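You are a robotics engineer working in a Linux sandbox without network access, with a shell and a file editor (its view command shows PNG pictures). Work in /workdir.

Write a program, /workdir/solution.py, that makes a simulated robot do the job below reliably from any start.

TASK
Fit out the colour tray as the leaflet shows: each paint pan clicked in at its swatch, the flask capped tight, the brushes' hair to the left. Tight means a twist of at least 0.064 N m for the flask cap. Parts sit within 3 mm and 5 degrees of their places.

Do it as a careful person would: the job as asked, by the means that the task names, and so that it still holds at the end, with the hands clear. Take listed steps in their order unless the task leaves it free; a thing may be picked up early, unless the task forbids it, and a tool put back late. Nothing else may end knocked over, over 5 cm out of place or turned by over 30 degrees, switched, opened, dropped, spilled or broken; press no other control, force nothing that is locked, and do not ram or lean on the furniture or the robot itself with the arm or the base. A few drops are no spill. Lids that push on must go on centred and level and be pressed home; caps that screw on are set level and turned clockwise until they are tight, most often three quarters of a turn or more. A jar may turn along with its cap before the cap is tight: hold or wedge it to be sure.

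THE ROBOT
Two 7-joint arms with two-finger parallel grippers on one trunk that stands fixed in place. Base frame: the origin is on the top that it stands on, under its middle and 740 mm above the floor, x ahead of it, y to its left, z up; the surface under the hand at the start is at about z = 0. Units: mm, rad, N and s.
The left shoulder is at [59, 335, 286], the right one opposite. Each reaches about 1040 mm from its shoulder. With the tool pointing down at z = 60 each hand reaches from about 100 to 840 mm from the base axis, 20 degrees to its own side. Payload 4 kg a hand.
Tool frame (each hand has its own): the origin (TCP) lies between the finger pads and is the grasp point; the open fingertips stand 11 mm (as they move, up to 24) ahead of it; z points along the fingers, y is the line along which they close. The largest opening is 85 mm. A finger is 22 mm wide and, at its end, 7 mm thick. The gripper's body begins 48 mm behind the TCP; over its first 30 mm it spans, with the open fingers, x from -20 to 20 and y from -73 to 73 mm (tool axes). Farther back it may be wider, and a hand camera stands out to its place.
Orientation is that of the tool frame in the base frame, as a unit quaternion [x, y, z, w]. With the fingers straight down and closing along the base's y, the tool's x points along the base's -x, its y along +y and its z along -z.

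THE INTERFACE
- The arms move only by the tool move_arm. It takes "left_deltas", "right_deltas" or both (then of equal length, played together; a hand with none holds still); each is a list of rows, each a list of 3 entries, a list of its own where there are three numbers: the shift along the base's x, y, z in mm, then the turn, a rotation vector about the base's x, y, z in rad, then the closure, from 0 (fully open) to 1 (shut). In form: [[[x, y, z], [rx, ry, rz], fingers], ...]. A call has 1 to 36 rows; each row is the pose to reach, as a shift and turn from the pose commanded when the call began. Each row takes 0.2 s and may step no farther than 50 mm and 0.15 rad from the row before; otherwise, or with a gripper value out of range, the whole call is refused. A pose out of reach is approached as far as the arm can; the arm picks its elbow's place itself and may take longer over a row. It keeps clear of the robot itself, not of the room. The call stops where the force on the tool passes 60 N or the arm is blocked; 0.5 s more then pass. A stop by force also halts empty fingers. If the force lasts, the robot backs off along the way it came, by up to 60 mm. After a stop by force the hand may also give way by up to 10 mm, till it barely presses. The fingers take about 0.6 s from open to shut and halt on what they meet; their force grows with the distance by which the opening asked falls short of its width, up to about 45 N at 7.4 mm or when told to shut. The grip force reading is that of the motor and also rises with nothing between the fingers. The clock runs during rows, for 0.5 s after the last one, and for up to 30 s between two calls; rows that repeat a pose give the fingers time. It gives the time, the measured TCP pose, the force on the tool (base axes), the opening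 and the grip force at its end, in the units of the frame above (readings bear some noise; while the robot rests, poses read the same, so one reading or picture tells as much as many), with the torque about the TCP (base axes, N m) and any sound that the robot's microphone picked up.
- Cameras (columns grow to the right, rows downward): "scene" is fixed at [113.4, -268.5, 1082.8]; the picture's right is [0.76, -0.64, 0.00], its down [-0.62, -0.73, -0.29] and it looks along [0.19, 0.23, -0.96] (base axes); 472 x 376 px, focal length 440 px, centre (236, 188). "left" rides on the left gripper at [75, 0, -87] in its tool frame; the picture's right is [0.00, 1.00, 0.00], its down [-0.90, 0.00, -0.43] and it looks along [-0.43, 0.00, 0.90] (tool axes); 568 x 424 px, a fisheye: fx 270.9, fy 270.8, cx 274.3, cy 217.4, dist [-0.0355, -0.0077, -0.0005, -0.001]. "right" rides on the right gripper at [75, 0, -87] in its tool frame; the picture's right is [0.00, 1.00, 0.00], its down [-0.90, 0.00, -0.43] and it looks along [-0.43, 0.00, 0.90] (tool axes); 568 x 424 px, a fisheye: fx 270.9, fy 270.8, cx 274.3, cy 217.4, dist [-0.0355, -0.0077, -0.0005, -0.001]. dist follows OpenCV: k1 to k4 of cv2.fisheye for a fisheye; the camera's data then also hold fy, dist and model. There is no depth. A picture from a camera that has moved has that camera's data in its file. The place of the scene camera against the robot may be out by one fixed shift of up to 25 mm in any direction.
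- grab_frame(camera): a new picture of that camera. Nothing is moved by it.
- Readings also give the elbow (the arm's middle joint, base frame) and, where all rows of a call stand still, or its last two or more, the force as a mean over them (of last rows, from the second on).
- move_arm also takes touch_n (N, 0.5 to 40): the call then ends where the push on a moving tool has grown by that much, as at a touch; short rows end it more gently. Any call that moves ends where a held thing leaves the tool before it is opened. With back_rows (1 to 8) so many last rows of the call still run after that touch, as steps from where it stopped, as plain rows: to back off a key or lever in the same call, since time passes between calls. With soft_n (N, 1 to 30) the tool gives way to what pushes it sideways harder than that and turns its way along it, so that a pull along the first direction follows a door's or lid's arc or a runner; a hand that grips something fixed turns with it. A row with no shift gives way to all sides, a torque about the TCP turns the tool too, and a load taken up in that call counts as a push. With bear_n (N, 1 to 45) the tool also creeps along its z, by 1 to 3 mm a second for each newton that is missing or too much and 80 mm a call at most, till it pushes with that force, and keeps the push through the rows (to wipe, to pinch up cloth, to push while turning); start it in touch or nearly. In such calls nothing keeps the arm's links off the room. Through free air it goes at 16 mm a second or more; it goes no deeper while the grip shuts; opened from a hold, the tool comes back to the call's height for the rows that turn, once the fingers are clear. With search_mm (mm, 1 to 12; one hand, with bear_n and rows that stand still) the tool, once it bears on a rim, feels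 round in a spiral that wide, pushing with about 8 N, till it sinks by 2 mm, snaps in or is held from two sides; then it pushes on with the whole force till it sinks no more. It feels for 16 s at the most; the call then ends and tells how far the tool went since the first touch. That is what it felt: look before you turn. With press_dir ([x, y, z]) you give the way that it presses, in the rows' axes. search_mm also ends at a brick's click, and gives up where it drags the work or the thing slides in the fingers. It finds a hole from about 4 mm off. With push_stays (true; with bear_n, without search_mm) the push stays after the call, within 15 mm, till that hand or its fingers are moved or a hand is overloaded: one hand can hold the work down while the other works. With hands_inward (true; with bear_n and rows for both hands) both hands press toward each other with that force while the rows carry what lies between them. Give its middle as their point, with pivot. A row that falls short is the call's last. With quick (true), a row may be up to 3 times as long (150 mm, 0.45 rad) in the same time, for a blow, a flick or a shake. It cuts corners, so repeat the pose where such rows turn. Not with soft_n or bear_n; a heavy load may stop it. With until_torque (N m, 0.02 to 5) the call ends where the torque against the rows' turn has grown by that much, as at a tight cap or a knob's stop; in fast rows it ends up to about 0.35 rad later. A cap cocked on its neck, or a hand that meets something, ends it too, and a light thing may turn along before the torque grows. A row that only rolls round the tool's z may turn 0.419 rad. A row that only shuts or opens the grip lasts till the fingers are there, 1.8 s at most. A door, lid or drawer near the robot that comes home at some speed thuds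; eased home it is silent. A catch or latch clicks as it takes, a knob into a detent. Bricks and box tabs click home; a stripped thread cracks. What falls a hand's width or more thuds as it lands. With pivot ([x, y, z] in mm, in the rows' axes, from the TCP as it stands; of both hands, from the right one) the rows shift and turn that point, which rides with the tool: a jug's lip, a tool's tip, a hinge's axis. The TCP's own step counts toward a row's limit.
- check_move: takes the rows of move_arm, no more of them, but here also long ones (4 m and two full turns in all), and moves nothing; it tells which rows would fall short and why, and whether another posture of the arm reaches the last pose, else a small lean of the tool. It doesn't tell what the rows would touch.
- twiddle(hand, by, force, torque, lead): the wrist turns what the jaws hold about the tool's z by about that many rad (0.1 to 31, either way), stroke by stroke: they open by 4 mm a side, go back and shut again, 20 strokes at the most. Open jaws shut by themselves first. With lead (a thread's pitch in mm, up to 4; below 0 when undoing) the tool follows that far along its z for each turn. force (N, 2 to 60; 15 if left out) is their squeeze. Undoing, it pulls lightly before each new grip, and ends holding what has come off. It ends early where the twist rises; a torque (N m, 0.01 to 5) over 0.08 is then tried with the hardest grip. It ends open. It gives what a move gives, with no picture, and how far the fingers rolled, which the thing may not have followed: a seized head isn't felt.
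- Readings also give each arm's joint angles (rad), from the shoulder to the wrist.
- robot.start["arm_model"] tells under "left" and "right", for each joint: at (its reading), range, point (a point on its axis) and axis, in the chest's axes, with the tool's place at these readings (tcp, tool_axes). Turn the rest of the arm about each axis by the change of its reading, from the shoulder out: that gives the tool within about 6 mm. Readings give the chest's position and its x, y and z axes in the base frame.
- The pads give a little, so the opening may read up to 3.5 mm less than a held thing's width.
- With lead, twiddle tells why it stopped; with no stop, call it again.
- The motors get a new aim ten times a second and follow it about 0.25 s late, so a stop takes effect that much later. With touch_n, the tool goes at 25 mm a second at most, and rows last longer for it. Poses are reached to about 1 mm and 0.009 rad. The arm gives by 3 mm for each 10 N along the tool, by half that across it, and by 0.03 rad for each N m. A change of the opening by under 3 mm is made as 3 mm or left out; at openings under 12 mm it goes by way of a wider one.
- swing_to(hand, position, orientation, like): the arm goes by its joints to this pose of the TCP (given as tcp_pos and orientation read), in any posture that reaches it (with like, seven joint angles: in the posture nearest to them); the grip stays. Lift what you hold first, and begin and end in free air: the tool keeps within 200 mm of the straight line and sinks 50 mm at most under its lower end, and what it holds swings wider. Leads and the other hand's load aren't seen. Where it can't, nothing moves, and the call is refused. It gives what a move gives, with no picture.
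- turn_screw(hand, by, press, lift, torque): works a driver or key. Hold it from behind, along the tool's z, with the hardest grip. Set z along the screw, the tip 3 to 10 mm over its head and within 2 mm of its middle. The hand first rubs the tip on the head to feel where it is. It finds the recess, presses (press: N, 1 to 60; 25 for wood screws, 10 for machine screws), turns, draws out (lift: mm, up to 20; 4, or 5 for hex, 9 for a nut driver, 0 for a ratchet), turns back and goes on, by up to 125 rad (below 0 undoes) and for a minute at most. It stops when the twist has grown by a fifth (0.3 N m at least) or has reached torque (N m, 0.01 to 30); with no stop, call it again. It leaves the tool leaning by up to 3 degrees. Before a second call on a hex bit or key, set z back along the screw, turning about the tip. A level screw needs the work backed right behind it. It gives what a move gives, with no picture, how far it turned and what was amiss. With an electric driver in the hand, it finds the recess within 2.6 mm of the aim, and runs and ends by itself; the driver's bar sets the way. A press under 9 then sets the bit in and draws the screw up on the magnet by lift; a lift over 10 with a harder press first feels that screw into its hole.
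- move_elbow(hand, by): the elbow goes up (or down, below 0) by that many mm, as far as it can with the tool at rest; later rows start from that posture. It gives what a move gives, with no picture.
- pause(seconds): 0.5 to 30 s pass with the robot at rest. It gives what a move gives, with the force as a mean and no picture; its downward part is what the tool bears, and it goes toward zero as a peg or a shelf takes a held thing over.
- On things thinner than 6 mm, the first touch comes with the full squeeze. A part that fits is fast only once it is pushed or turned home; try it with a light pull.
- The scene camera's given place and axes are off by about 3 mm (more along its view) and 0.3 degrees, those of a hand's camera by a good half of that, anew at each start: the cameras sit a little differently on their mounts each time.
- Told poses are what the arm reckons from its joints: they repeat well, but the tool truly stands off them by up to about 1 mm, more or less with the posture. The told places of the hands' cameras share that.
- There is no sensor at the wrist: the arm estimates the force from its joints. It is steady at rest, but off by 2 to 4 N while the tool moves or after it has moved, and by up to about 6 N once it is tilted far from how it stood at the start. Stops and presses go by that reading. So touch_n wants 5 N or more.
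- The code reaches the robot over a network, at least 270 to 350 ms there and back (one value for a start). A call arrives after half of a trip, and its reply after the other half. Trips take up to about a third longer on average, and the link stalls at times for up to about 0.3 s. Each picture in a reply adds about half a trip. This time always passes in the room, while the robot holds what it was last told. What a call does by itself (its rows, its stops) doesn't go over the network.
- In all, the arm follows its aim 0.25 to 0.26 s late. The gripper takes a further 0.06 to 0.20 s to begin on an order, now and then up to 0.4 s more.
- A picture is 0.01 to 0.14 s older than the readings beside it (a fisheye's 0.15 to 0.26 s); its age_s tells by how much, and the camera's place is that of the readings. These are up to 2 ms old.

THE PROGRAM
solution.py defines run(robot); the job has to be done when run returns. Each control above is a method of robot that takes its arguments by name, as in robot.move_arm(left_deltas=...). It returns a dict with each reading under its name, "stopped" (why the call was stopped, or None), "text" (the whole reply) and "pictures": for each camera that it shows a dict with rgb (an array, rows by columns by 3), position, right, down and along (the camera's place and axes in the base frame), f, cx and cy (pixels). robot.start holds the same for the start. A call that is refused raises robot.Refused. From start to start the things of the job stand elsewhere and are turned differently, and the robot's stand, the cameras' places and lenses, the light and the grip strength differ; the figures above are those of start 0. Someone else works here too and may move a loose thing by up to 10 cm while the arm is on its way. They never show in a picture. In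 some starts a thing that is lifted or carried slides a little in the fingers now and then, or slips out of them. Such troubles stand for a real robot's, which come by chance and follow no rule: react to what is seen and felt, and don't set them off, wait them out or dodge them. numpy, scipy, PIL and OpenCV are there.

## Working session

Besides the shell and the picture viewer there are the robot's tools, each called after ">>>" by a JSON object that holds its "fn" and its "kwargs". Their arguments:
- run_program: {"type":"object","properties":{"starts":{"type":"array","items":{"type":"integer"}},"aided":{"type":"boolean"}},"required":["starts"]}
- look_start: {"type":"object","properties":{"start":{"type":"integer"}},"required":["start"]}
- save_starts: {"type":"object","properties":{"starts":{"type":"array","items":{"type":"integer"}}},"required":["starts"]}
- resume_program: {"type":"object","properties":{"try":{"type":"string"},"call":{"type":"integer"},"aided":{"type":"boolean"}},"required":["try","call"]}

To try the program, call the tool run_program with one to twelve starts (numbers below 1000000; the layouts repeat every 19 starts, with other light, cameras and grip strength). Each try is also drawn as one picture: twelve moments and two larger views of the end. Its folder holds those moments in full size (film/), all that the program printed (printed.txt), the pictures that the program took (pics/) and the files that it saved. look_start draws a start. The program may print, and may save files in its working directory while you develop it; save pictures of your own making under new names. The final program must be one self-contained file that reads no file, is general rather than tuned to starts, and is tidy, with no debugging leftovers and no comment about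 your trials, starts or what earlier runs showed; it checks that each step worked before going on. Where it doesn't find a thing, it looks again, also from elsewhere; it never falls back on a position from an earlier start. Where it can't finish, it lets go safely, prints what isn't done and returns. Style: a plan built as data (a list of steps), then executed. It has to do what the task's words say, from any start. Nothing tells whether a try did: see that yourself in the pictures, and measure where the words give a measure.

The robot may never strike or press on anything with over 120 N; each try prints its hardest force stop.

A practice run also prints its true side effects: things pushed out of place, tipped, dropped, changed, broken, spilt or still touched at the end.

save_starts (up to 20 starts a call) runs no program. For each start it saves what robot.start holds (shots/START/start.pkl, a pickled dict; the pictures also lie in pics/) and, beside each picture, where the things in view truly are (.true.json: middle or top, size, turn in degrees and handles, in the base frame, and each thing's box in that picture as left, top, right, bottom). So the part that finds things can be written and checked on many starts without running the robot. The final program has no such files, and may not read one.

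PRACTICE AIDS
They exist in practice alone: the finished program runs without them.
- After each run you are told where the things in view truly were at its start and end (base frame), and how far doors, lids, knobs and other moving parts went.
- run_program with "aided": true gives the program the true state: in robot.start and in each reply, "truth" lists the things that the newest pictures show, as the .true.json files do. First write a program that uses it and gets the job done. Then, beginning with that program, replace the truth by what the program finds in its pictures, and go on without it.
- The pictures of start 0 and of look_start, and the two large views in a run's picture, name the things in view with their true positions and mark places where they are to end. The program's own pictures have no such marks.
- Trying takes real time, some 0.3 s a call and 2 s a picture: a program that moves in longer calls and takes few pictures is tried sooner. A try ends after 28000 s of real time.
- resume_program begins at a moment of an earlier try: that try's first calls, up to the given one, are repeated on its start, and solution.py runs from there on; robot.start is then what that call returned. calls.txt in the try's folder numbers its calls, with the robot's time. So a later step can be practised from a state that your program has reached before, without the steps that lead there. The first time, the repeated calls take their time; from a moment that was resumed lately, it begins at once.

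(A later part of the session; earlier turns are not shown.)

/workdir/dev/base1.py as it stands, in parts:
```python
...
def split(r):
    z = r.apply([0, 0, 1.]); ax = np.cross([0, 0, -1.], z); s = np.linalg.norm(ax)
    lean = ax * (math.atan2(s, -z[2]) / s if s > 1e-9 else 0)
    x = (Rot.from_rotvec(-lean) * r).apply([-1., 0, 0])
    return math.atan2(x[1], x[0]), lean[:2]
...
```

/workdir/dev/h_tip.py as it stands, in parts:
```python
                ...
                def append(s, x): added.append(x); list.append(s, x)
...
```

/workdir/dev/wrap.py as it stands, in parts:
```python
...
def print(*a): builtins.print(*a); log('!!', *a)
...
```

```bash
cd /workdir && sed -n 1,330p src/g_job.py
```

```text
# ---------------------------------------------------------------- seating a held part

TIGHT = 0.064    # N m
PITCH = 2.5      # of the cap's thread


class Flaw(Exception):
    """A part has been left at its place, but not as it should be."""


def lower_in(arm, goal, force):
    """Lines up over the goal and goes down till the part touches."""
    arm.feel_along(goal.moved(10 * UP), goal.moved(-3 * UP), force=force)


def above(arm, goal):
    return arm.pose.place[2] - goal.place[2]


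def feel_round(arm, force):
    """For a part that has come down on the rim."""
    arm.move([arm.pose] * 3, bear_n=force, search_mm=3.5)


def press(arm, force):
    arm.feel_along(arm.pose.moved(-40 * UP), force=force)


def lay_in(arm, goal):
    """For a part that drops into its well or notch."""
    lower_in(arm, goal, 7)
    for _ in range(2):
        if 1.6 < above(arm, goal) < 7:
            feel_round(arm, 10)
    if above(arm, goal) > 1.6:
        return False
    arm.let_go()
    return True


def click_in(arm, goal):
    """For a pan. If it doesn't snap in while it is held, the fingertips press it home."""
    arm.clicked = False
    lower_in(arm, goal, 8)
    if 2.8 < above(arm, goal) < 7 and not arm.clicked:
        feel_round(arm, 20)
    if not arm.clicked:
        if above(arm, goal) > 2.8:
            return False
        press(arm, 18)
    arm.let_go()
    for force in (20, 32):
        if not arm.clicked:
            arm.grip(12)
            press(arm, force)
            arm.rise(20)
    if not arm.clicked:
        raise Flaw('it lies in its well, but no click was heard')
    return True


def twist_held(arm):
    """Turns the cap on a little with a firm grip, and measures the twist as the torque that goes on opening."""
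    opening, slack = arm.opening, arm.reading('moment')[2]
    arm.grip(CAP.size[0] - 8)
    for _ in range(4):
        arm.move([arm.pose.moved(spin=-0.1 * UP)] * 2)
        if arm.reading('moment')[2] - slack > 2.5 * TIGHT:
            break
    loaded = arm.reading('moment')[2]
    arm.grip(opening)
    return loaded - arm.reading('moment')[2]


def twiddle(arm, by, **options):
    arm.reply = arm.robot.twiddle(hand=arm.side, by=by, force=25, **options)
    arm.opening = arm.width
    return abs(float(re.search(r'fingers rolled: (\S+)', arm.reply['text'])[1]))


def screw_on(arm, goal):
    """For the cap. One that jams at once or never comes tight is undone again."""
    lower_in(arm, goal, 6)
    if above(arm, goal) > 6.5:
        feel_round(arm, 8)
    if above(arm, goal) > 6.5:
        return False
    rolled = 0.0
    for _ in range(3):
        rolled += twiddle(arm, 13, torque=2 * TIGHT, lead=PITCH)
        if arm.reply['stopped'] and twist_held(arm) > 1.5 * TIGHT:
            if rolled < 2.5:
                break
            arm.let_go()
            return True
    twiddle(arm, -min(rolled + 2, 13), lead=-PITCH)
    arm.grip(CAP.size[0] - 8)
    return False


# ---------------------------------------------------------------- the plan

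@dataclass(eq=False)
class Step:
    name: str
    kind: Kind
    well: tuple          # where on the tray it belongs
    level: float         # the height of its foot there
    seat: object         # the function that seats it
    colour: tuple = None
    needs: str = None    # a step without which it can't be taken
    done: bool = False   # whether the part is at its place
    fault: str = 'not begun'

    @property
    def kinds(self):
        return [self.kind] + [kind for kind in TIPPED if kind.name == self.kind.name]

    def off_colour(self, sighting):
        return 0.5 * math.tanh(8 * ((sighting.tint - tint_of(*self.colour)) ** 2).sum()) if self.colour else 0.0

    def likeness(self, sighting):
        return sighting.quality - self.off_colour(sighting) if sighting.kind.name == self.kind.name else 0.0


def make_plan(paints):
    """The leaflet's steps, in its order."""
    return [*(Step(f'{paint} pan', PAN, well, FLOOR, click_in, PAINTS[paint]) for paint, well in zip(paints, PAN_WELLS)),
            Step('eraser', ERASER, (62, 2), FLOOR, lay_in),
            Step('mixing tile', TILE, (94, -60), FLOOR, lay_in),
            Step('back cup', CUP, (122, 60), FLOOR, lay_in),
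            Step('front cup', CUP, (122, 2), FLOOR, lay_in),
            Step('flask', FLASK, (62, 60), FLOOR, lay_in),
            Step('flask cap', CAP, (62, 60), FLOOR + FLASK.height, screw_on, needs='flask'),
            Step('red brush', BRUSH, (-54, -50), NOTCH, lay_in, (4, 0.62, 1)),
            Step('blue brush', BRUSH, (-54, -78), NOTCH, lay_in, (219, 0.58, 1))]


# Bearing toward the middle, radius, height, roll and lean of the poses from which a hand looks the table over.
LOOKOUTS = [(-10, 240, 240, 35, 0), (-10, 240, 240, 70, -10), (40, 300, 190, 70, 25), (50, 300, 190, 105, 0),
            (10, 300, 240, 180, 10)]
MORE_LOOKOUTS = [(5, 390, 240, 35, 5), (10, 250, 190, 35, 25), (70, 260, 190, 35, 25), (40, 420, 240, 35, 0),
                 (80, 240, 200, 105, 0), (0, 330, 200, 270, 10), (0, 240, 200, 90, -15), (20, 400, 220, 150, 10)]
TRAVEL = 110.0    # an empty hand's height on its way
DETOUR = 14.0     # the cost of setting a part down on the way, on the scale of Bench.awkwardness


# ---------------------------------------------------------------- doing it

@dataclass(eq=False)
class Hold:
    """A way to grip a part: the tool's pose in the part's axes, and the width that the fingers meet."""
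    tool: Pose
    width: float
    lean: float
    final: bool      # whether the part can be seated, or a tipped one turned over, when held like this
    over: Pose = None    # for turning it over: the axes that it then has, in those that it has now

    @property
    def opening(self):
        return self.width + 16


def turning_holds(kind):
    """Leaning grips from which the hand can swing the part over its foot's edge, till it settles by itself."""
    length, width = kind.size[0], kind.size[-1]
    across = about_z(math.pi / 2 if abs(kind.turned.size[-1] - width) > 5 else 0)
    hinge = Pose(np.array([-length / 2, 0, 0]), Rot.from_rotvec([0, 74 * DEG, 0]))
    over = hinge * Pose(np.array([-kind.height / 2, 0, 0]), across)
    for yaw, lean in ((0, 42), (0, 36), (180, -32), (180, -38)):
        turn = tool_turn(yaw * DEG, lean * DEG)
        ahead = turn.apply(UP)
        tips = np.maximum(kind.height / 2 * UP + 6 * ahead, [1.5 - length / 2 - 11 * ahead[2], 0, 1.5 - 11 * ahead[0]])
        for way in range(kind.symmetry):
            spin = Pose.flat(0, 0, 0, 2 * math.pi * way / kind.symmetry)
            yield Hold(spin * Pose(tips - fingertips(width) * ahead, turn), width, lean * DEG, True, spin * over)


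@functools.cache
def holds(kind):
    found = list(turning_holds(kind)) if kind.turned else []
    for lean in np.radians([0] if kind is BRUSH else [0, -8, -16, -23, -30, -36, -42]):
        for quarters in np.arange(0, 4, 0.25 if kind.round else 2 if kind.turned else 1):
            width = kind.size[0 if kind.round or quarters % 2 else 1]
            turn = tool_turn(quarters * math.pi / 2, lean)
            tips = max(kind.tips, 1.5 + 11 * math.sin(-lean)) if lean else kind.tips
            if width < 65:
                tool = Pose(tips * UP - fingertips(width) * turn.apply(UP), turn)
                found.append(Hold(tool, width, lean, lean == 0 and width == kind.size[-1] and not kind.turned))
    return found


class Job:
    def __init__(self, robot):
        self.arms = [Arm(robot, 'right'), Arm(robot, 'left')]
        self.arm = self.arms[1]      # the one at work; the other one is parked
        self.bench = Bench()
        self.hold = None             # how it holds a part, if it does
        self.held = None             # that part's pose in the tool's axes
        self.taken = None            # the sighting of that part where it was taken
        self.mishaps = {}            # where the last one with such a part was, by its kind and colour

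    def route_to(self, goal, height, opening, then=()):
        if self.arm.twisted and not self.hold:
            self.park()
        self.arm.mind_elbow()
        return self.bench.safe_route(self.arm, goal, height, opening, then)

    def park(self):
        """Takes the hand up and out of the way, where there is room to untwist the arm."""
        arm = self.arm
        roll = np.clip(math.degrees(arm.polar(arm.pose)[3]), 25, 335)
        goal = arm.station(0, *PARKING, arm.outward * roll, 0)
        if np.linalg.norm(goal.place - arm.pose.place) > 10:
            arm.mind_elbow()
            arm.move(self.bench.safe_route(arm, goal, TRAVEL + 40, arm.opening) or arm.route(goal, 300))
        if arm.twisted and arm.pose.place[2] > 300:
            arm.swing_to(goal)

    def switch_to(self, arm):
        if arm is not self.arm:
            self.park()
            self.arm = arm

    def look_from(self, arm, lookout):
        """A list of the one view from there, or an empty one if the hand can't go there."""
        self.switch_to(arm)
        route = self.route_to(arm.station(*lookout), TRAVEL + 40, OPEN)
        if route is None:
            return []
        arm.move(route, OPEN)
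        return [arm.look()]

    def survey(self):
        """Looks the table over with both hands, sets their cameras right by the tray, and makes the plan."""
        bench, everything = self.bench, []
        for arm in self.arms:
            views, seen = [], []
            for lookout in LOOKOUTS + MORE_LOOKOUTS:
                views += self.look_from(arm, lookout)
                if views and lookout[0] > 0 and bench.follow_tray(views[-1]):
                    fits = [(view, refit_tray(view, bench.tray, ())) for view in views]
                    seen = [(view, fit) for view, fit in fits if fit and fit.share > 0.75]
                if len(views) >= len(LOOKOUTS) and len(seen) >= 2:
                    break
            if seen:
                arm.mount, bench.tray = calibrate(*zip(*seen))
            for view in views:
                view.set_mount(arm.mount)
            everything += views
        if bench.tray is None:
            raise Mishap('the tray was not found')
        bench.plan = make_plan(bench.read_swatches(everything))
        bench.take_in(everything)
        bench.draw_chart(everything)

    def look_at(self, place, offset):
        """A list of the one view of a place from over it, so far to one side, or an empty one."""
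        arm, eye, ways = self.arm, place * [1, 1, 0] + offset + 260 * UP, []
        for spin, spare in itertools.product(np.radians(range(-135, 181, 45)), np.radians([-12, 0, 12])):
            yaw = yaw_and_lean(arm.pose.turn)[0] + spin
            turn = tool_turn(yaw, 4 * DEG + spare + math.atan2(unit(yaw) @ offset, eye[2]))
            pose = Pose(eye - turn.apply(CAMERA), turn)
            roll = abs(arm.polar(pose)[3] - arm.polar(arm.pose)[3])
            ways.append((self.bench.awkwardness(arm, pose, OPEN, []) + roll + 8 * abs(spare), pose))
        for cost, pose in sorted(ways, key=lambda way: way[0])[:4]:
            route = self.route_to(pose, TRAVEL, OPEN) if cost < 15 else None
            if route:
                arm.move(route, OPEN)
                return [arm.look()]
        return []

    def search(self, step, place):
        """Looks at a place from all sides for the step's part, which may have tipped over or lie on something."""
        views = []
        for arm in sorted(self.arms, key=lambda arm: apart(arm.shoulder, place) - 250 * (arm is self.arm)):
            if len(views) < 4:
                self.switch_to(arm)
                for offset in (0 * UP, *(80 * unit(degrees * DEG) for degrees in range(45, 360, 90))):
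                    views += self.look_at(place, offset)
        if views:
            self.bench.follow_tray(views[0])
            self.bench.take_in(views)
            self.bench.take_in_fallen(step, views, place)

    def places_to_search(self, step):
        """At the last mishap with such a part, and round about."""
        middle = self.mishaps.get((step.kind, step.colour))
        places = [] if middle is None else [middle, *(middle + 170 * unit(k * math.pi / 3) for k in range(6))]
        return [place for place in places if self.bench.chart.room(place[None])[0] > -40]

    def locate(self, step):
        """The step's part; if it is missing or in doubt, the hands look for it from elsewhere."""
        places, lookouts, checks = self.places_to_search(step), None, 3
        while True:
            thing = self.bench.things().get(step)
            if thing and not (thing.doubtful and checks):
                return thing
            if places and not thing:
                self.search(step, places.pop(0))
                continue
            if lookouts is None:
                lookouts = [(arm, lookout) for arm in self.arms for lookout in MORE_LOOKOUTS + LOOKOUTS
                            if self.bench.awkwardness(arm, arm.station(*lookout), OPEN, []) < 6]
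            if not lookouts:
                raise Mishap('it was not found')
            if thing:
                checks -= 1
                lookouts.sort(key=lambda way: apart(way[0].station(*way[1]).at([75, 0, 220]), thing.pose.place))
            else:
                lookouts.sort(key=lambda way: way[0] is not self.arm)
            self.bench.take_in(self.look_from(*lookouts.pop(0)))

    def ways_home(self, arm, step, blocks):
        """The final holds that the arm can take at the step's well, each with its cost."""
        home, ways = self.bench.home(step), []
        for hold in filter(lambda hold: hold.final, holds(step.kind)):
            tool = home * hold.tool
            cost = self.bench.awkwardness(arm, tool, hold.width + 11, blocks)
            if cost < math.inf:
                ways.append((cost + 0.02 * apart(tool.at([75, 0, 0]), self.bench.tray.place), hold))
        return ways

    def ranked(self, ways, arm, step, hold, start):
        """Those of the ways home that suit a part which is held like this and comes from that pose, best first."""
        roll, home = arm.polar(start)[3], self.bench.home(step)
        return sorted(((cost + 0.3 * abs(arm.polar(home * way.tool)[3] - roll), way) for cost, way in ways
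                       if hold.final and (step.kind is not BRUSH or way is hold)), key=lambda row: row[0])

    def ways_to_take(self, step, pose, blocks, homes, candidates, detour):
```

```bash
cd /workdir && sed -n 331,600p src/g_job.py
```

```text
        """Rows of cost, arm and hold for taking a part at this pose, and whether it can then go straight home."""
        for arm, ways in homes.items():
            roll = arm.polar(arm.pose)[3]
            for hold in candidates:
                tool = pose * hold.tool
                cost = self.bench.awkwardness(arm, tool, hold.opening, blocks)
                if cost < math.inf:
                    cost += 0.3 * abs(arm.polar(tool)[3] - roll) + 2 * (arm is not self.arm) + 4 * abs(hold.lean)
                    if hold.over:
                        yield cost, arm, hold, False
                    else:
                        onward = min((row[0] for row in self.ranked(ways, arm, step, hold, tool)), default=math.inf)
                        yield cost + min(onward, detour), arm, hold, onward < detour

    def choose(self, step, thing, failed, detour):
        """The hold for taking the part, whether it can then go straight home, and the route to over the part."""
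        kind, blocks = thing.kind, self.bench.blocks(but=thing)
        homes = {arm: self.ways_home(arm, step, blocks) for arm in self.arms}
        options = self.ways_to_take(step, thing.pose, blocks, homes, holds(kind), detour)
        for _, arm, hold, direct in sorted(options, key=lambda way: way[0] + 5 * failed.count(way[1:3]))[:40]:
            self.switch_to(arm)
            tool = thing.pose * hold.tool
            clear = max(kind.top + 18, tallest(blocks, [tool], 60) + 8 - thing.pose.place[2])
            route = self.route_to(tool.moved((clear - kind.tips) * UP), TRAVEL, hold.opening, then=[tool])
            if route:
                return hold, direct, route
        self.bench.forget(thing)
        raise Mishap('no hand can take it')

    def look_closely(self, step, thing):
        """The part as it is seen from just over it."""
        bench, proof = self.bench, 0.6 if thing.doubtful else 0.4
        seen = sight(self.arm.look(), thing.kind, thing.pose, (7, 7, 10), proof=proof)
        if seen is None:
            raise Mishap('it is not where it was seen')
        seen.votes = [seen.share] * 2
        bench.sightings.append(seen)
        if step.colour and bench.things().get(step) is not seen:
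            raise Mishap('from near, this is another one')
        bench.forget(seen)
        return seen

    def pick(self, step, thing, hold):
        self.bench.forget(thing)
        self.taken = thing if thing.rough else self.look_closely(step, thing)
        arm, kind, pose = self.arm, thing.kind, self.taken.pose
        tool = pose * hold.tool
        arm.feel_along(tool.moved(min(kind.top - kind.tips + 6, 30) * UP), tool, force=12)
        if above(arm, tool) > (6 if thing.rough else 2.5):
            raise Mishap('the fingers met something on the way down')
        arm.grip(0.0 if thing.rough else max(0.0, hold.width - 8))
        if thing.rough and arm.width > 5:
            hold = replace(hold, width=arm.width)
        if not -4 < arm.width - hold.width < 1.5:
            arm.grip(hold.opening)
            raise Mishap('the fingers did not close on it')
        landed = pose.inverse() * arm.pose
        across = hold.tool.turn.apply([0, 1.0, 0])
        self.hold, self.held = hold, Pose(landed.place - (landed.place @ across) * across, hold.tool.turn).inverse()

    def carry(self, step, goal, level):
        """Carries the part, clear of what is on the way, till it hangs over the goal with its foot at that level.

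        Tells whether there was a way.
        """
        arm, tool, blocks = self.arm, goal * self.held.inverse(), self.bench.blocks()
        hang, radius = tool.place[2] - goal.place[2], step.kind.radius + 50 + 120 * abs(self.hold.lean)
        route, height = arm.route(tool, TRAVEL), -1.0
        while route and height < (needed := max(level, tallest(blocks, route, radius) + 12) + 15 * bool(self.hold.over)):
            height = needed
            route = self.route_to(raised(tool, level + hang), height + hang, self.hold.width, then=[tool])
        if route:
            arm.follow(route)
        if not self.holding:
            raise Mishap('it slipped out of the fingers')
        return bool(route)

    @property
    def holding(self):
        return self.hold is not None and abs(self.arm.width - self.hold.width) < 5

    def check_held(self, view, step):
        """Follows the part if it has slid in the fingers."""
        tool = self.arm.pose
        view.gap = 1.03 * self.hold.width + 1
        freedoms = np.hstack([tool.turn.apply(np.eye(3)[:2]), np.zeros((2, 3))])
        fit = fit_edges(view, step.kind.edges, tool * self.held, np.array([5, 1.5]), freedoms)
        if fit.share > 0.6 and np.linalg.norm(fit.pose.place - (tool * self.held).place) > 2.3:
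            self.held = tool.inverse() * fit.pose

    def carry_over_well(self, step):
        arm, bench = self.arm, self.bench
        level = max(block.pose.place[2] + block.height for block in bench.tray_blocks()) + 5
        for _, way in self.ranked(self.ways_home(arm, step, bench.blocks()), arm, step, self.hold, arm.pose):
            self.hold, self.held = way, self.held * Pose(np.zeros(3), self.hold.tool.turn * way.tool.turn.inv())
            if self.carry(step, bench.home(step), level):
                return
        raise Mishap('this hand cannot bring it to its place')

    def bring_home(self, step):
        arm, bench = self.arm, self.bench
        for _ in range(4):
            self.carry_over_well(step)
            expected, view = bench.home(step), arm.look()
            if not bench.follow_tray(view):
                arm.rise(90)
                if not bench.follow_tray(arm.look()):
                    break
                continue
            self.check_held(view, step)
            home = bench.home(step)
            if apart(home.place, expected.place) < 10 and abs(wrap(home.yaw - expected.yaw)) < 5 * DEG:
                if step.seat(arm, home * self.held.inverse()):
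                    return
                arm.rise(15)
        raise Mishap('it could not be seated')

    def free_spots(self, radius, blocks, homes):
        """Rows of cost and place on the bare table, within reach of an arm that can seat the part."""
        chart = self.bench.chart
        spots = np.array([(x, y, 5) for x in range(100, 560, 20) for y in range(-460, 461, 20)], float)

        def stretch(arm, least):
            distance = np.hypot(*(spots - arm.shoulder).T[:2])
            return 0.2 * np.maximum(0, least - distance) + 0.04 * np.maximum(0, distance - 560)

        efforts = {arm: min((cost for cost, _ in ways), default=math.inf) for arm, ways in homes.items()}
        takers = [arm for arm in self.arms if efforts[arm] <= min(efforts.values()) + 4]
        room = np.minimum(least_gaps(blocks + ROBOT, with_radius(spots, radius)), chart.room(spots) - radius)
        costs = (0.3 * np.maximum(0, 35 - room) + 0.05 * np.maximum(0, 100 - chart.read(chart.to_tall, spots))
                 + np.min([stretch(arm, 275) + 2 * (arm is not self.arm) for arm in takers], axis=0)
                 + stretch(self.arm, 150) + 0.003 * np.linalg.norm(spots - self.arm.pose.place, axis=1))
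        found = []
        for k in np.argsort(costs):
            if room[k] > 8 and len(found) < 14 and all(apart(spots[k], other) > 45 for _, other in found):
                found.append((costs[k], spots[k]))
        return found

    def resting_poses(self, step, kind):
        """Poses at which the held part can be set down as that kind, first those with the easiest way on."""
        arm, blocks, rows = self.arm, self.bench.blocks(), []
        roll, final = arm.polar(arm.pose)[3], [hold for hold in holds(kind) if hold.final]
        homes = {taker: self.ways_home(taker, step, blocks) for taker in self.arms}

        def effort(goal):
            tool = goal * self.held.inverse()
            return self.bench.awkwardness(arm, tool, self.hold.opening, blocks) + 0.5 * abs(arm.polar(tool)[3] - roll)

        for cost, spot in self.free_spots(step.kind.radius + 15 * bool(self.hold.over), blocks, homes):
            goals = sorted((Pose.flat(*spot[:2], 0, yaw) for yaw in np.radians(range(0, 360, 30))), key=effort)
            for goal in goals[:5 if kind.turned or self.hold.over else 1]:
                onward = min((way[0] for way in self.ways_to_take(step, goal, blocks, homes, final, 3 * DETOUR)), default=99)
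                rows.append((cost + effort(goal) + onward, goal))
        return [goal for cost, goal in sorted(rows, key=lambda row: row[0]) if cost < math.inf][:25]

    def lay_down(self, level=0.0):
        """Lowers the held part till it stands on what is under it, and lets go."""
        arm = self.arm
        for force in (6, 12):
            gap = (arm.pose * self.held).place[2] - level
            if gap > 3:
                arm.feel_along(arm.pose.moved(-(gap + 3) * UP), force=force)
        arm.let_go()
        self.hold = None

    def set_down(self, step):
        """Sets the held part on the table, to be taken anew; with a grip meant for it, a quarter turn over."""
        taken, held, over = self.taken, self.held, self.hold.over
        kind = taken.kind.turned if over else taken.kind
        self.held = held * over if over else held
        goal = next((goal for goal in self.resting_poses(step, kind) if self.carry(step, goal, 20)), None)
        if goal is None:
            kind, goal, self.held = taken.kind, taken.pose, held
            if not self.carry(step, goal, goal.place[2] + 20):
                raise Mishap('there is no room to set it down')
        self.lay_down(goal.place[2])
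        if taken.rough or (over and not kind.turned):
            self.search(step, goal.place)
        else:
            self.bench.sightings.append(replace(taken, kind=kind, pose=goal))

    def free_hand(self):
        """Lets go of whatever is in the hand, and lifts it clear."""
        arm = self.arm
        if self.holding:
            self.lay_down()
        elif arm.pose.place[2] < TRAVEL and arm.opening < arm.width - 2:
            arm.let_go()
        self.hold = None
        arm.move(line(arm.pose, raised(arm.pose, TRAVEL)))

    def recover(self, step):
        """Frees the hand, and searches the place of a mishap unless the part could be set down."""
        if self.holding:
            self.arm.rise(15)
            with contextlib.suppress(Mishap):
                return self.set_down(step)
        self.mishaps[step.kind, step.colour] = place = self.arm.pose.at([0, 0, 20])
        self.free_hand()
        self.search(step, place)

    def carry_out(self, step):
        """Gets the step done if it can be done; its fault tells what is left amiss."""
        failed, detour = [], DETOUR
        for _ in range(12):
            thing, hold = self.locate(step), None
            try:
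                hold, direct, route = self.choose(step, thing, failed, 0 if thing.rough else detour)
                self.arm.follow(route, hold.opening)
                self.pick(step, thing, hold)
                if direct:
                    self.bring_home(step)
                    self.hold, step.done, step.fault = None, True, None
                    return
                self.set_down(step)
                detour += 0 if hold.over or thing.rough else DETOUR
            except Flaw as flaw:
                self.hold, step.done, step.fault = None, True, str(flaw)
                return
            except Mishap as mishap:
                step.fault = str(mishap)
                failed.append((self.arm, hold))
                self.recover(step)

    def work(self):
        """Goes through the plan, and once more through what is left of it."""
        for step in self.bench.plan * 2:
            if not step.done and all(other.done for other in self.bench.plan if other.name == step.needs):
                try:
                    self.carry_out(step)
                except Mishap as mishap:
                    step.fault = str(mishap)
                    self.free_hand()


def run(robot):
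    job = Job(robot)
    for stage in (job.survey, job.work, job.free_hand, job.park):
        try:
            stage()
        except (Mishap, robot.Refused) as trouble:
            print(f'Stopped: {trouble}')
    if not job.bench.plan:
        print('Not done: the whole job')
    for step in job.bench.plan:
        if step.fault:
            print(f'Not done: {step.name} ({step.fault})')
```

```bash
cd /workdir && cat > dev/t42.py <<'E'
import glob,cv2,numpy as np,os
rows=[]
for d in sorted(glob.glob('shots/*'),key=lambda d:int(d.split('/')[1])):
    n=int(d.split('/')[1]); r=[]
    for side in ('left','right'):
        im=cv2.imread(d+f'/pics/000_{side}.png')[20:240,120:440]
        r+= [int(np.median(im.mean(2))), int(100*(im.min(2)>=250).mean())]
    rows.append((n,*r))
print(' '.join('%d:L%d(%d)R%d(%d)'%r for r in rows))
a=np.array(rows); print(np.sort(a[:,1]),np.sort(a[:,3]))
E
python dev/t42.py; python dev/sum.py 021 2>&1 | tail -30 | cut -c1-400
```

```text
0:L153(0)R126(11) 1:L159(5)R120(1) 2:L147(0)R112(0) 3:L132(0)R120(5) 4:L138(0)R85(0) 5:L155(0)R101(0) 6:L144(1)R108(0) 7:L128(0)R119(3) 8:L177(11)R100(0) 9:L141(0)R109(0) 10:L132(0)R84(0) 11:L198(9)R114(0) 12:L165(3)R79(0) 13:L136(0)R110(0) 14:L139(0)R129(10) 15:L149(0)R116(0) 16:L124(0)R103(0) 17:L135(0)R105(0) 18:L181(8)R119(0) 1000:L134(0)R122(5) 1001:L188(10)R152(17) 1002:L135(0)R88(0) 1003:L153(0)R90(0) 1004:L176(10)R124(1) 1005:L143(0)R156(19) 1006:L167(1)R113(0) 1007:L167(0)R132(10) 1008:L140(0)R117(0) 1009:L154(0)R129(0) 1010:L146(2)R134(21) 1011:L147(0)R120(0) 1012:L144(3)R102(2) 1013:L153(0)R113(0) 1014:L98(0)R120(0) 1015:L156(0)R121(0) 1016:L146(0)R132(15) 1017:L157(3)R98(0) 1018:L180(0)R139(0) 1019:L122(0)R76(1)
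[ 98 122 124 128 132 132 134 135 135 136 138 139 140 141 143 144 144 146
 146 147 147 149 153 153 153 154 155 156 157 159 165 167 167 176 177 180
 181 188 198] [ 76  79  84  85  88  90  98 100 101 102 103 105 108 109 110 112 113 113
 114 116 117 119 119 120 120 120 120 121 122 124 126 129 129 132 132 134
 139 152 156]
021_start22 ['front c 220,-235 q59/2?', 'red bru 518,23 q67/3?', "['yellow pan', 'orange pan', 'purple pan', 'blue pan', 'buff pan', 'grey pan']"] survey 84s | yellow 103s look look look look look look look look look look look look look look | orange 83s look look look look look look look look look look look look look look | red 551s !#156 no hand can take it! look F- !#191 no hand can take it! lo
021_start29 ['flask 92,-140 q64/1?', '[]'] survey 73s | yellow 25s l 1.4 | orange 129s r !#98 test drop! look F r !#120 the fingers did not close on it! look F l !#142 it is not where it was seen! look F l 1.1 | red 15s l 1.1 | pink 16s l 1.4 | purple 18s l S 3.9 | blue 61s l>-30 !#216 test drop! look F l S 5.0 | teal 31s UNTW r S 4.5 | green 19s r S 4.2 | buff 24s r S 4.7 | umber 20s r S 4.8 | gr
```

```bash
cd /workdir && python dev/sum.py 021 2>&1 | tail -1 | cut -c300-2500; cat dev/ev.sh dev/sl.sh; W=170 dev/sl.sh 021_start29 'orange pan' | cut -c1-220
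```

```text
ook F l S 5.0 | teal 31s UNTW r S 4.5 | green 19s r S 4.2 | buff 24s r S 4.7 | umber 20s r S 4.8 | grey 391s r !#297 test drop! look F r>0 look F r>0 look F r>0 look F r>0 look F r>0 look F r>0 look F r>0 look F r>0 look F r>0 look F r>0 look F r>0 look F | black 24s r 1.8 | eraser 34s r S -0.1 | mixing tile 237s r>0 l !#605 the fingers did not close on it! look F l>0 !#624 the fingers met something on the way down! look F l>0 !#643 the fingers met something on the way down! look F l !#665 the fingers did not close on it! look F l S -0.6 | back cup 68s r !#702 test drop! look F- r>-23 r 0.2 | front cup 16s r 0.1 | flask 216s r>-36 !#756 test drop! look F r>0 look F r>0 look F r>0 look F r>36 look F r S -0.0 | flask cap 120s r>-30 !#888 test drop! look F r>-16 r T0.510 3.1 | red brush 15s r -0.5 | blue brush 96s r !#946 test drop! look F r>0 look F r S -1.0 | grey 386s r !#1000 the fingers met something on the way down! look F r>0 look F r>0 look F r>0 look F r>0 look F r>0 look F r>0 look F r>0 look F r>0 look F r>0 look F r>0 look F r>0 look F !#1272 grey pan (the fingers met something on the way down)! | cpu 488
#!/bin/sh
# dev/ev.sh RUN: events of a run, one line per step
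grep -E '^== |^   take|^   placed|^   fallen|^   sight|^!!|^   seat|^   twist|stopped in.*(block|force passed|left the tool)|out of reach.*row [0-9]+, ' runs/$1/log.txt | sed -e 's/ cpu.*//' -e 's/array(.*//' -e 's/^\(#[0-9]*\) .*\(blocked\|force passed\|left the tool\|out of reach\).*/\1 \2/' -e 's/ 0\. *\]/]/' -e 's/  */ /g' -e "s/[']//g" -e 's/sight (\[[^]]*\] [-0-9.]*, share/sh/' -e 's/\(\.[0-9]\)\([] ]\)/\2/g' | tr '\n' ' ' | sed 's/== /\n/g' | cut -c1-${W:-900}; echo
#!/bin/sh
# dev/sl.sh run 'step pattern' [n]: compact log of one step
awk -v p="^== $2" '$0 ~ /^== / {on = ($0 ~ p)} on' runs/$1/log.txt | grep -v '^   things' | sed -e "s/('colour t', [^)]*),* *//" -e 's/ pic \(left\|right\)/ pic/' -e 's/Mz [-0-9.]* *//' -e 's/  */ /g' -e "s/'//g" -e 's/stopped in row/row/' -e 's/ (\(left\|right\) hand)//' | cut -c1-${W:-210} | head -${3:-200}
== orange pan cpu 34
#91 103.7 l 16 [369.7 330.9 520.5] [-225. -0.2] w 40.8 F [ 0.8 -1.7 -0.1] q [ 26 2 29 64 -1 113 47]
 take [190.1 214. 0. ] 167.9 (19, 30) q0.95 4 right w 30 lean 0 direct
#93 109.4 r 23 [190.3 214.4 51.3] [-192.1 0.1] w 46.1 F [-0.9 1.6 -1.2] q [ 73 49 -5 80 5 50 -92]
#94 pic [(orange p, [190.0, 214.0, 6.0], 167.0, 0)]
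 sight ([190.7 213.9 0. ] 167.2, share 0.87, array([48., 18., 21.]))
#95 111.6 r 2 {touch_n: 12} [190.9 213.6 30.4] [-192.6 -0.1] w 46.4 F [-0.9 0.4 0.6] q [ 73 51 -4 80 4 48 -92]
#96 113.5 r 1 [190.8 213.7 30.9] [-192.6 -0.1] w 29.9 F [-1. 0.9 0.7] q [ 73 51 -4 80 4 48 -92]
#98 117.8 r 15 [388.3 -49. 69.9] [87.9 -0.3] w 42.0 F [ 0.6 0.7 -0.3] q [ 49 35 13 108 -13 37 -120]
 dropped
!! orange pan: test drop
#99 118.8 r 1 [388.3 -47.9 110.6] [88.1 -0.3] w 42.0 F [-1. 1.9 0.1] q [ 51 30 15 106 -11 43 -121]
#101 121.0 r 3 [390.1 19.3 167.5] [88. 4.1] w 85.2 F [ 0.1 2. -0.3] q [ 59 33 18 88 -7 62 -132]
#102 pic [(orange p, [365.0, 54.0, 6.0], 105.0, 0)]
#104 124.1 r 7 [399.3 57.8 167.2] [-227.1 4.8] w 85.2 F [ 0.2 1.8 -1.5] q [ 55 35 7 83 0 62 -97]
#105 pic [(orange p, [365.0, 54.0, 6.0], 105.0, 0)]
#107 126.5 r 4 [305.4 35.8 152. ] [-227.1 21.1] w 85.2 F [-0.9 0.9 -0.9] q [ 78 33 14 95 13 60 -120]
#108 pic [(orange p, [365.0, 54.0, 6.0], 105.0, 0)]
#110 128.9 r 4 [283.8 -54.4 168.6] [-227.1 3.3] w 85.2 F [-0.3 2.4 -2.1] q [ 60 16 9 115 0 48 -99]
#111 pic [(orange p, [365.0, 54.0, 6.0], 105.0, 0)]
#113 131.3 r 4 [382.2 -37.7 191.8] [-226.7 -13.1] w 85.2 F [-2. 0.4 0.1] q [ 34 25 2 98 -16 60 -70]
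#114 pic [(orange p, [365.0, 54.0, 6.0], 105.0, 0)]
 tray True share 0.95 seen 0.62 dz 0.3
 fallen 5 views at [388.4 -48.9 49.9] ([365.5 54. 1. ] 105.9, (19, 30), 11, 0.74, tilt 0)
 take [364.5 53.8 0. ] 105.0 (19, 30) q0.76 5 right w 30 lean 0 direct
#116 146.5 r 23 [364. 53.4 52.4] [-75.3 -0.1] w 46.4 F [-0.1 0.9 1.3] q [ 35 45 -25 96 26 44 30]
#117 pic [(orange p, [365.0, 54.0, 6.0], 105.0, 0)]
 sight ([365.1 54.1 0. ] 104.6, share 0.99, array([50., 24., 19.]))
#118 148.7 r 2 {touch_n: 12} [365.8 54.5 31.9] [-75.3 0.4] w 46.4 F [-1.2 2. 4.1] q [ 35 47 -25 96 27 42 30]
#119 150.6 r 1 [366.2 56.4 34.9] [-75.2 0.3] w 21.9 F [0.8 2.2 8.1] q [ 35 47 -25 96 27 42 30]
#120 152.4 r 1 [366.1 56.5 35. ] [-75.2 0.2] w 46.1 F [-0.1 1.8 -0.3] q [ 35 47 -25 95 27 42 30]
!! orange pan: the fingers did not close on it
#121 153.7 r 2 [364.7 54.4 106.1] [-75.2 0.2] w 46.1 F [-1.5 -0.3 0.8] q [ 33 40 -28 93 23 51 33]
#123 155.5 r 3 [384.2 -10.1 167.8] [-75.3 3.9] w 85.2 F [ 0.2 0.6 -1.9] q [ 19 31 -34 97 17 54 45]
#124 pic [(orange p, [366.0, 54.0, 6.0], 105.0, 0)]
#125 157.3 r move_elbow0 {hand: right, by: 150} [384.2 -9.5 167. ] [-75.3 3.9] w 84.8 F [-1.5 0.2 -0.3] [right hand out of reach, approached as far as the arm can: row 1]
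#127 159.0 r 3 [443.4 34.1 179.3] [-75.3 -4.8] w 84.8 F [-0.2 1.6 -1.1] q [ 33 39 -22 76 19 70 45]
#128 pic [(orange p, [366.0, 54.0, 6.0], 105.0, 0)]
#130 161.4 r 4 [332.5 25. 189.5] [-75.4 -10.8] w 85.2 F [ 0.3 2.8 -1.5] q [ 43 32 -22 88 20 70 32]
#131 pic [(orange p, [366.0, 54.0, 6.0], 105.0, 0)]
#133 163.9 r 4 [323. -51.8 157.9] [-75.2 12.7] w 84.8 F [-0.7 0.6 -0.7] q [ 10 22 -34 116 1 38 61]
#134 pic [(orange p, [366.0, 54.0, 6.0], 105.0, 0)]
#136 166.3 r 4 [434.3 -41.2 153.3] [-75.4 19.1] w 85.2 F [-0.9 -1. 1. ] q [ 1 34 -35 100 1 44 72]
#137 pic [(orange p, [366.0, 54.0, 6.0], 105.0, 0)]
 tray True share 0.98 seen 0.56 dz 0.4
 fallen 5 views at [366.1 56.6 15. ] ([367. 55.8 0.1] 105.9, (19, 30), 11, 0.77, tilt 0)
#138 177.7 r move_elbow0 {hand: right, by: 150} [433.8 -41.2 153.6] [-75.4 19. ] w 85.2 F [-0.5 -0.7 -0.5] [right hand out of reach, approached as far as the arm can: row
#140 181.2 r 12 [ 369.7 -330.2 519.6] [-100.5 0.1] w 85.2 F [ 0.8 1.8 -2.7] q [ 3 2 4 64 0 112 80]
 take [366.8 55.4 0. ] 105.1 (19, 30) q0.96 5 left w 30 lean 0 direct
#142 185.5 l 15 [367.4 55. 51.8] [-255. -0.2] w 46.1 F [-0.1 -0.2 0.4] q [ 46 35 6 112 -7 32 40]
#143 pic [(orange p, [434.0, 41.0, 6.0], 105.0, 0)]
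 sight None
!! orange pan: it is not where it was seen
#144 187.2 l 2 [367.1 55.6 109.9] [-255. 0.] w 46.1 F [ 0.3 -0.4 0.2] q [ 48 28 9 109 -6 41 39]
#146 189.0 l 3 [349.4 120.9 167.7] [-255.2 4. ] w 84.8 F [-0.5 -0.6 0.5] q [ 40 15 8 118 -6 44 47]
#147 pic [(orange p, [434.0, 41.0, 6.0], 105.0, 0)]
#149 191.2 l 3 [411.1 164. 159.1] [-255.5 12.7] w 84.8 F [-0.1 -0.4 0.3] q [ 17 17 1 117 -18 39 72]
#150 pic [(orange p, [434.0, 41.0, 6.0], 105.0, 0)]
#152 193.8 l 4 [299.8 153.2 152.7] [-255.2 18.7] w 84.8 F [ 0.7 -0.6 0.7] q [ 14 6 -6 138 -32 27 82]
#153 pic [(orange p, [434.0, 41.0, 6.0], 105.0, 0)]
#155 197.0 l 8 [357.2 76.9 192. ] [ 60. -12.3] w 84.8 F [0.4 0.3 0.2] q [ 45 21 -5 104 15 59 60]
#156 pic [(orange p, [434.0, 41.0, 6.0], 105.0, 0)]
#158 199.4 l 4 [462.4 65. 173.1] [59.6 -0.8] w 84.8 F [-0.5 -0.6 1.1] q [28 30 -8 90 6 58 81]
#159 pic [(orange p, [434.0, 41.0, 6.0], 105.0, 0)]
 tray True share 0.97 seen 0.28 dz 0.9
 fallen 5 views at [367.4 55.1 31.8] ([432.9 40.7 1. ] 105.9, (19, 30), 11, 0.79, tilt 0)
#160 check left hand would fall short: row 23, 24, 25 (row 23: joint 6, 7 at its end (1 is at the shoulder); short by 0.0 mm and 0.367 rad; another posture of the arm rea
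#161 check left hand would fall short: row 23, 24, 25 (row 23: joint 6, 7 at its end (1 is at the shoulder); short by 0.0 mm and 0.367 rad; another posture of the arm rea
 vias [array([481., -34., 173., 93., -1.])]
#162 check left hand would fall short: row 24, 25, 26 (row 24: joint 6, 7 at its end (1 is at the shoulder); short by 0.0 mm and 0.367 rad; another posture of the arm rea
 vias [array([472., -34., 173., 93., -1.])]
#163 check left hand would fall short: row 24, 25, 26 (row 24: joint 6, 7 at its end (1 is at the shoulder); short by 0.0 mm and 0.349 rad; another posture of the arm rea
 vias [array([481., -36., 173., 93., -1.])]
#164 check left hand would fall short: row 24, 25, 26 (row 24: joint 6, 7 at its end (1 is at the shoulder); short by 0.0 mm and 0.367 rad; another posture of the arm rea
 take [433.1 41. 0. ] 104.9 (19, 30) q1.09 5 left w 30 lean 0 direct
#166 216.1 l 10 [432.3 41.2 56.3] [-254.9 0.3] w 46.1 F [ 0.1 -1.6 0.6] q [ 39 39 2 100 -3 39 40]
#167 pic [(orange p, [434.0, 41.0, 6.0], 105.0, 0)]
 sight ([433.6 41.3 0. ] 104.2, share 1.00, array([49., 26., 25.]))
#168 218.5 l 2 {touch_n: 12} [433.9 40.9 30.3] [-255.7 -0.1] w 46.1 F [ 1. -0.8 1.8] q [ 39 42 2 100 -2 36 40]
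#169 220.4 l 1 [434. 40.8 30.7] [-255.7 -0.1] w 29.9 F [ 1. -0.8 2. ] q [ 39 42 2 100 -2 36 40]
#171 223.0 l 7 [386.7 -48.4 69.1] [88.1 -0.1] w 29.9 F [ 0.6 -1.2 0.6] q [48 41 0 93 0 44 42]
#172 pic [(orange p, [387.0, -48.0, 44.0], 88.0, 0)]
 tray True share 0.95 seen 0.57 dz 1.0
 held [-0.6 0. 30.7] -> [-0.6 0. 30.7] part at [386.7 -47.8 38.4] -91.9 tray [ 329.6 -148.8 0. ] -91.8
#173 225.7 l 2 {touch_n: 8} [388.4 -48.5 45.8] [88.1 0.1] w 29.9 F [-0.3 -0.7 1.9] row 2: touch q [48 43 0 94 0 41 42]
#174 227.1 l 1 {touch_n: 18} [388. -48.2 44.5] [88.2 0.1] w 29.9 F [-0.9 0. 0.6] row 1: touch [heard: snap] q [48 43 0 94 0 41 42]
#175 228.9 l 2 [388.3 -48.2 80.7] [88.2 0.2] w 40.8 F [ 0.1 -1. 0.4] q [48 40 -1 93 0 46 42]
 seat True above 1.1
```

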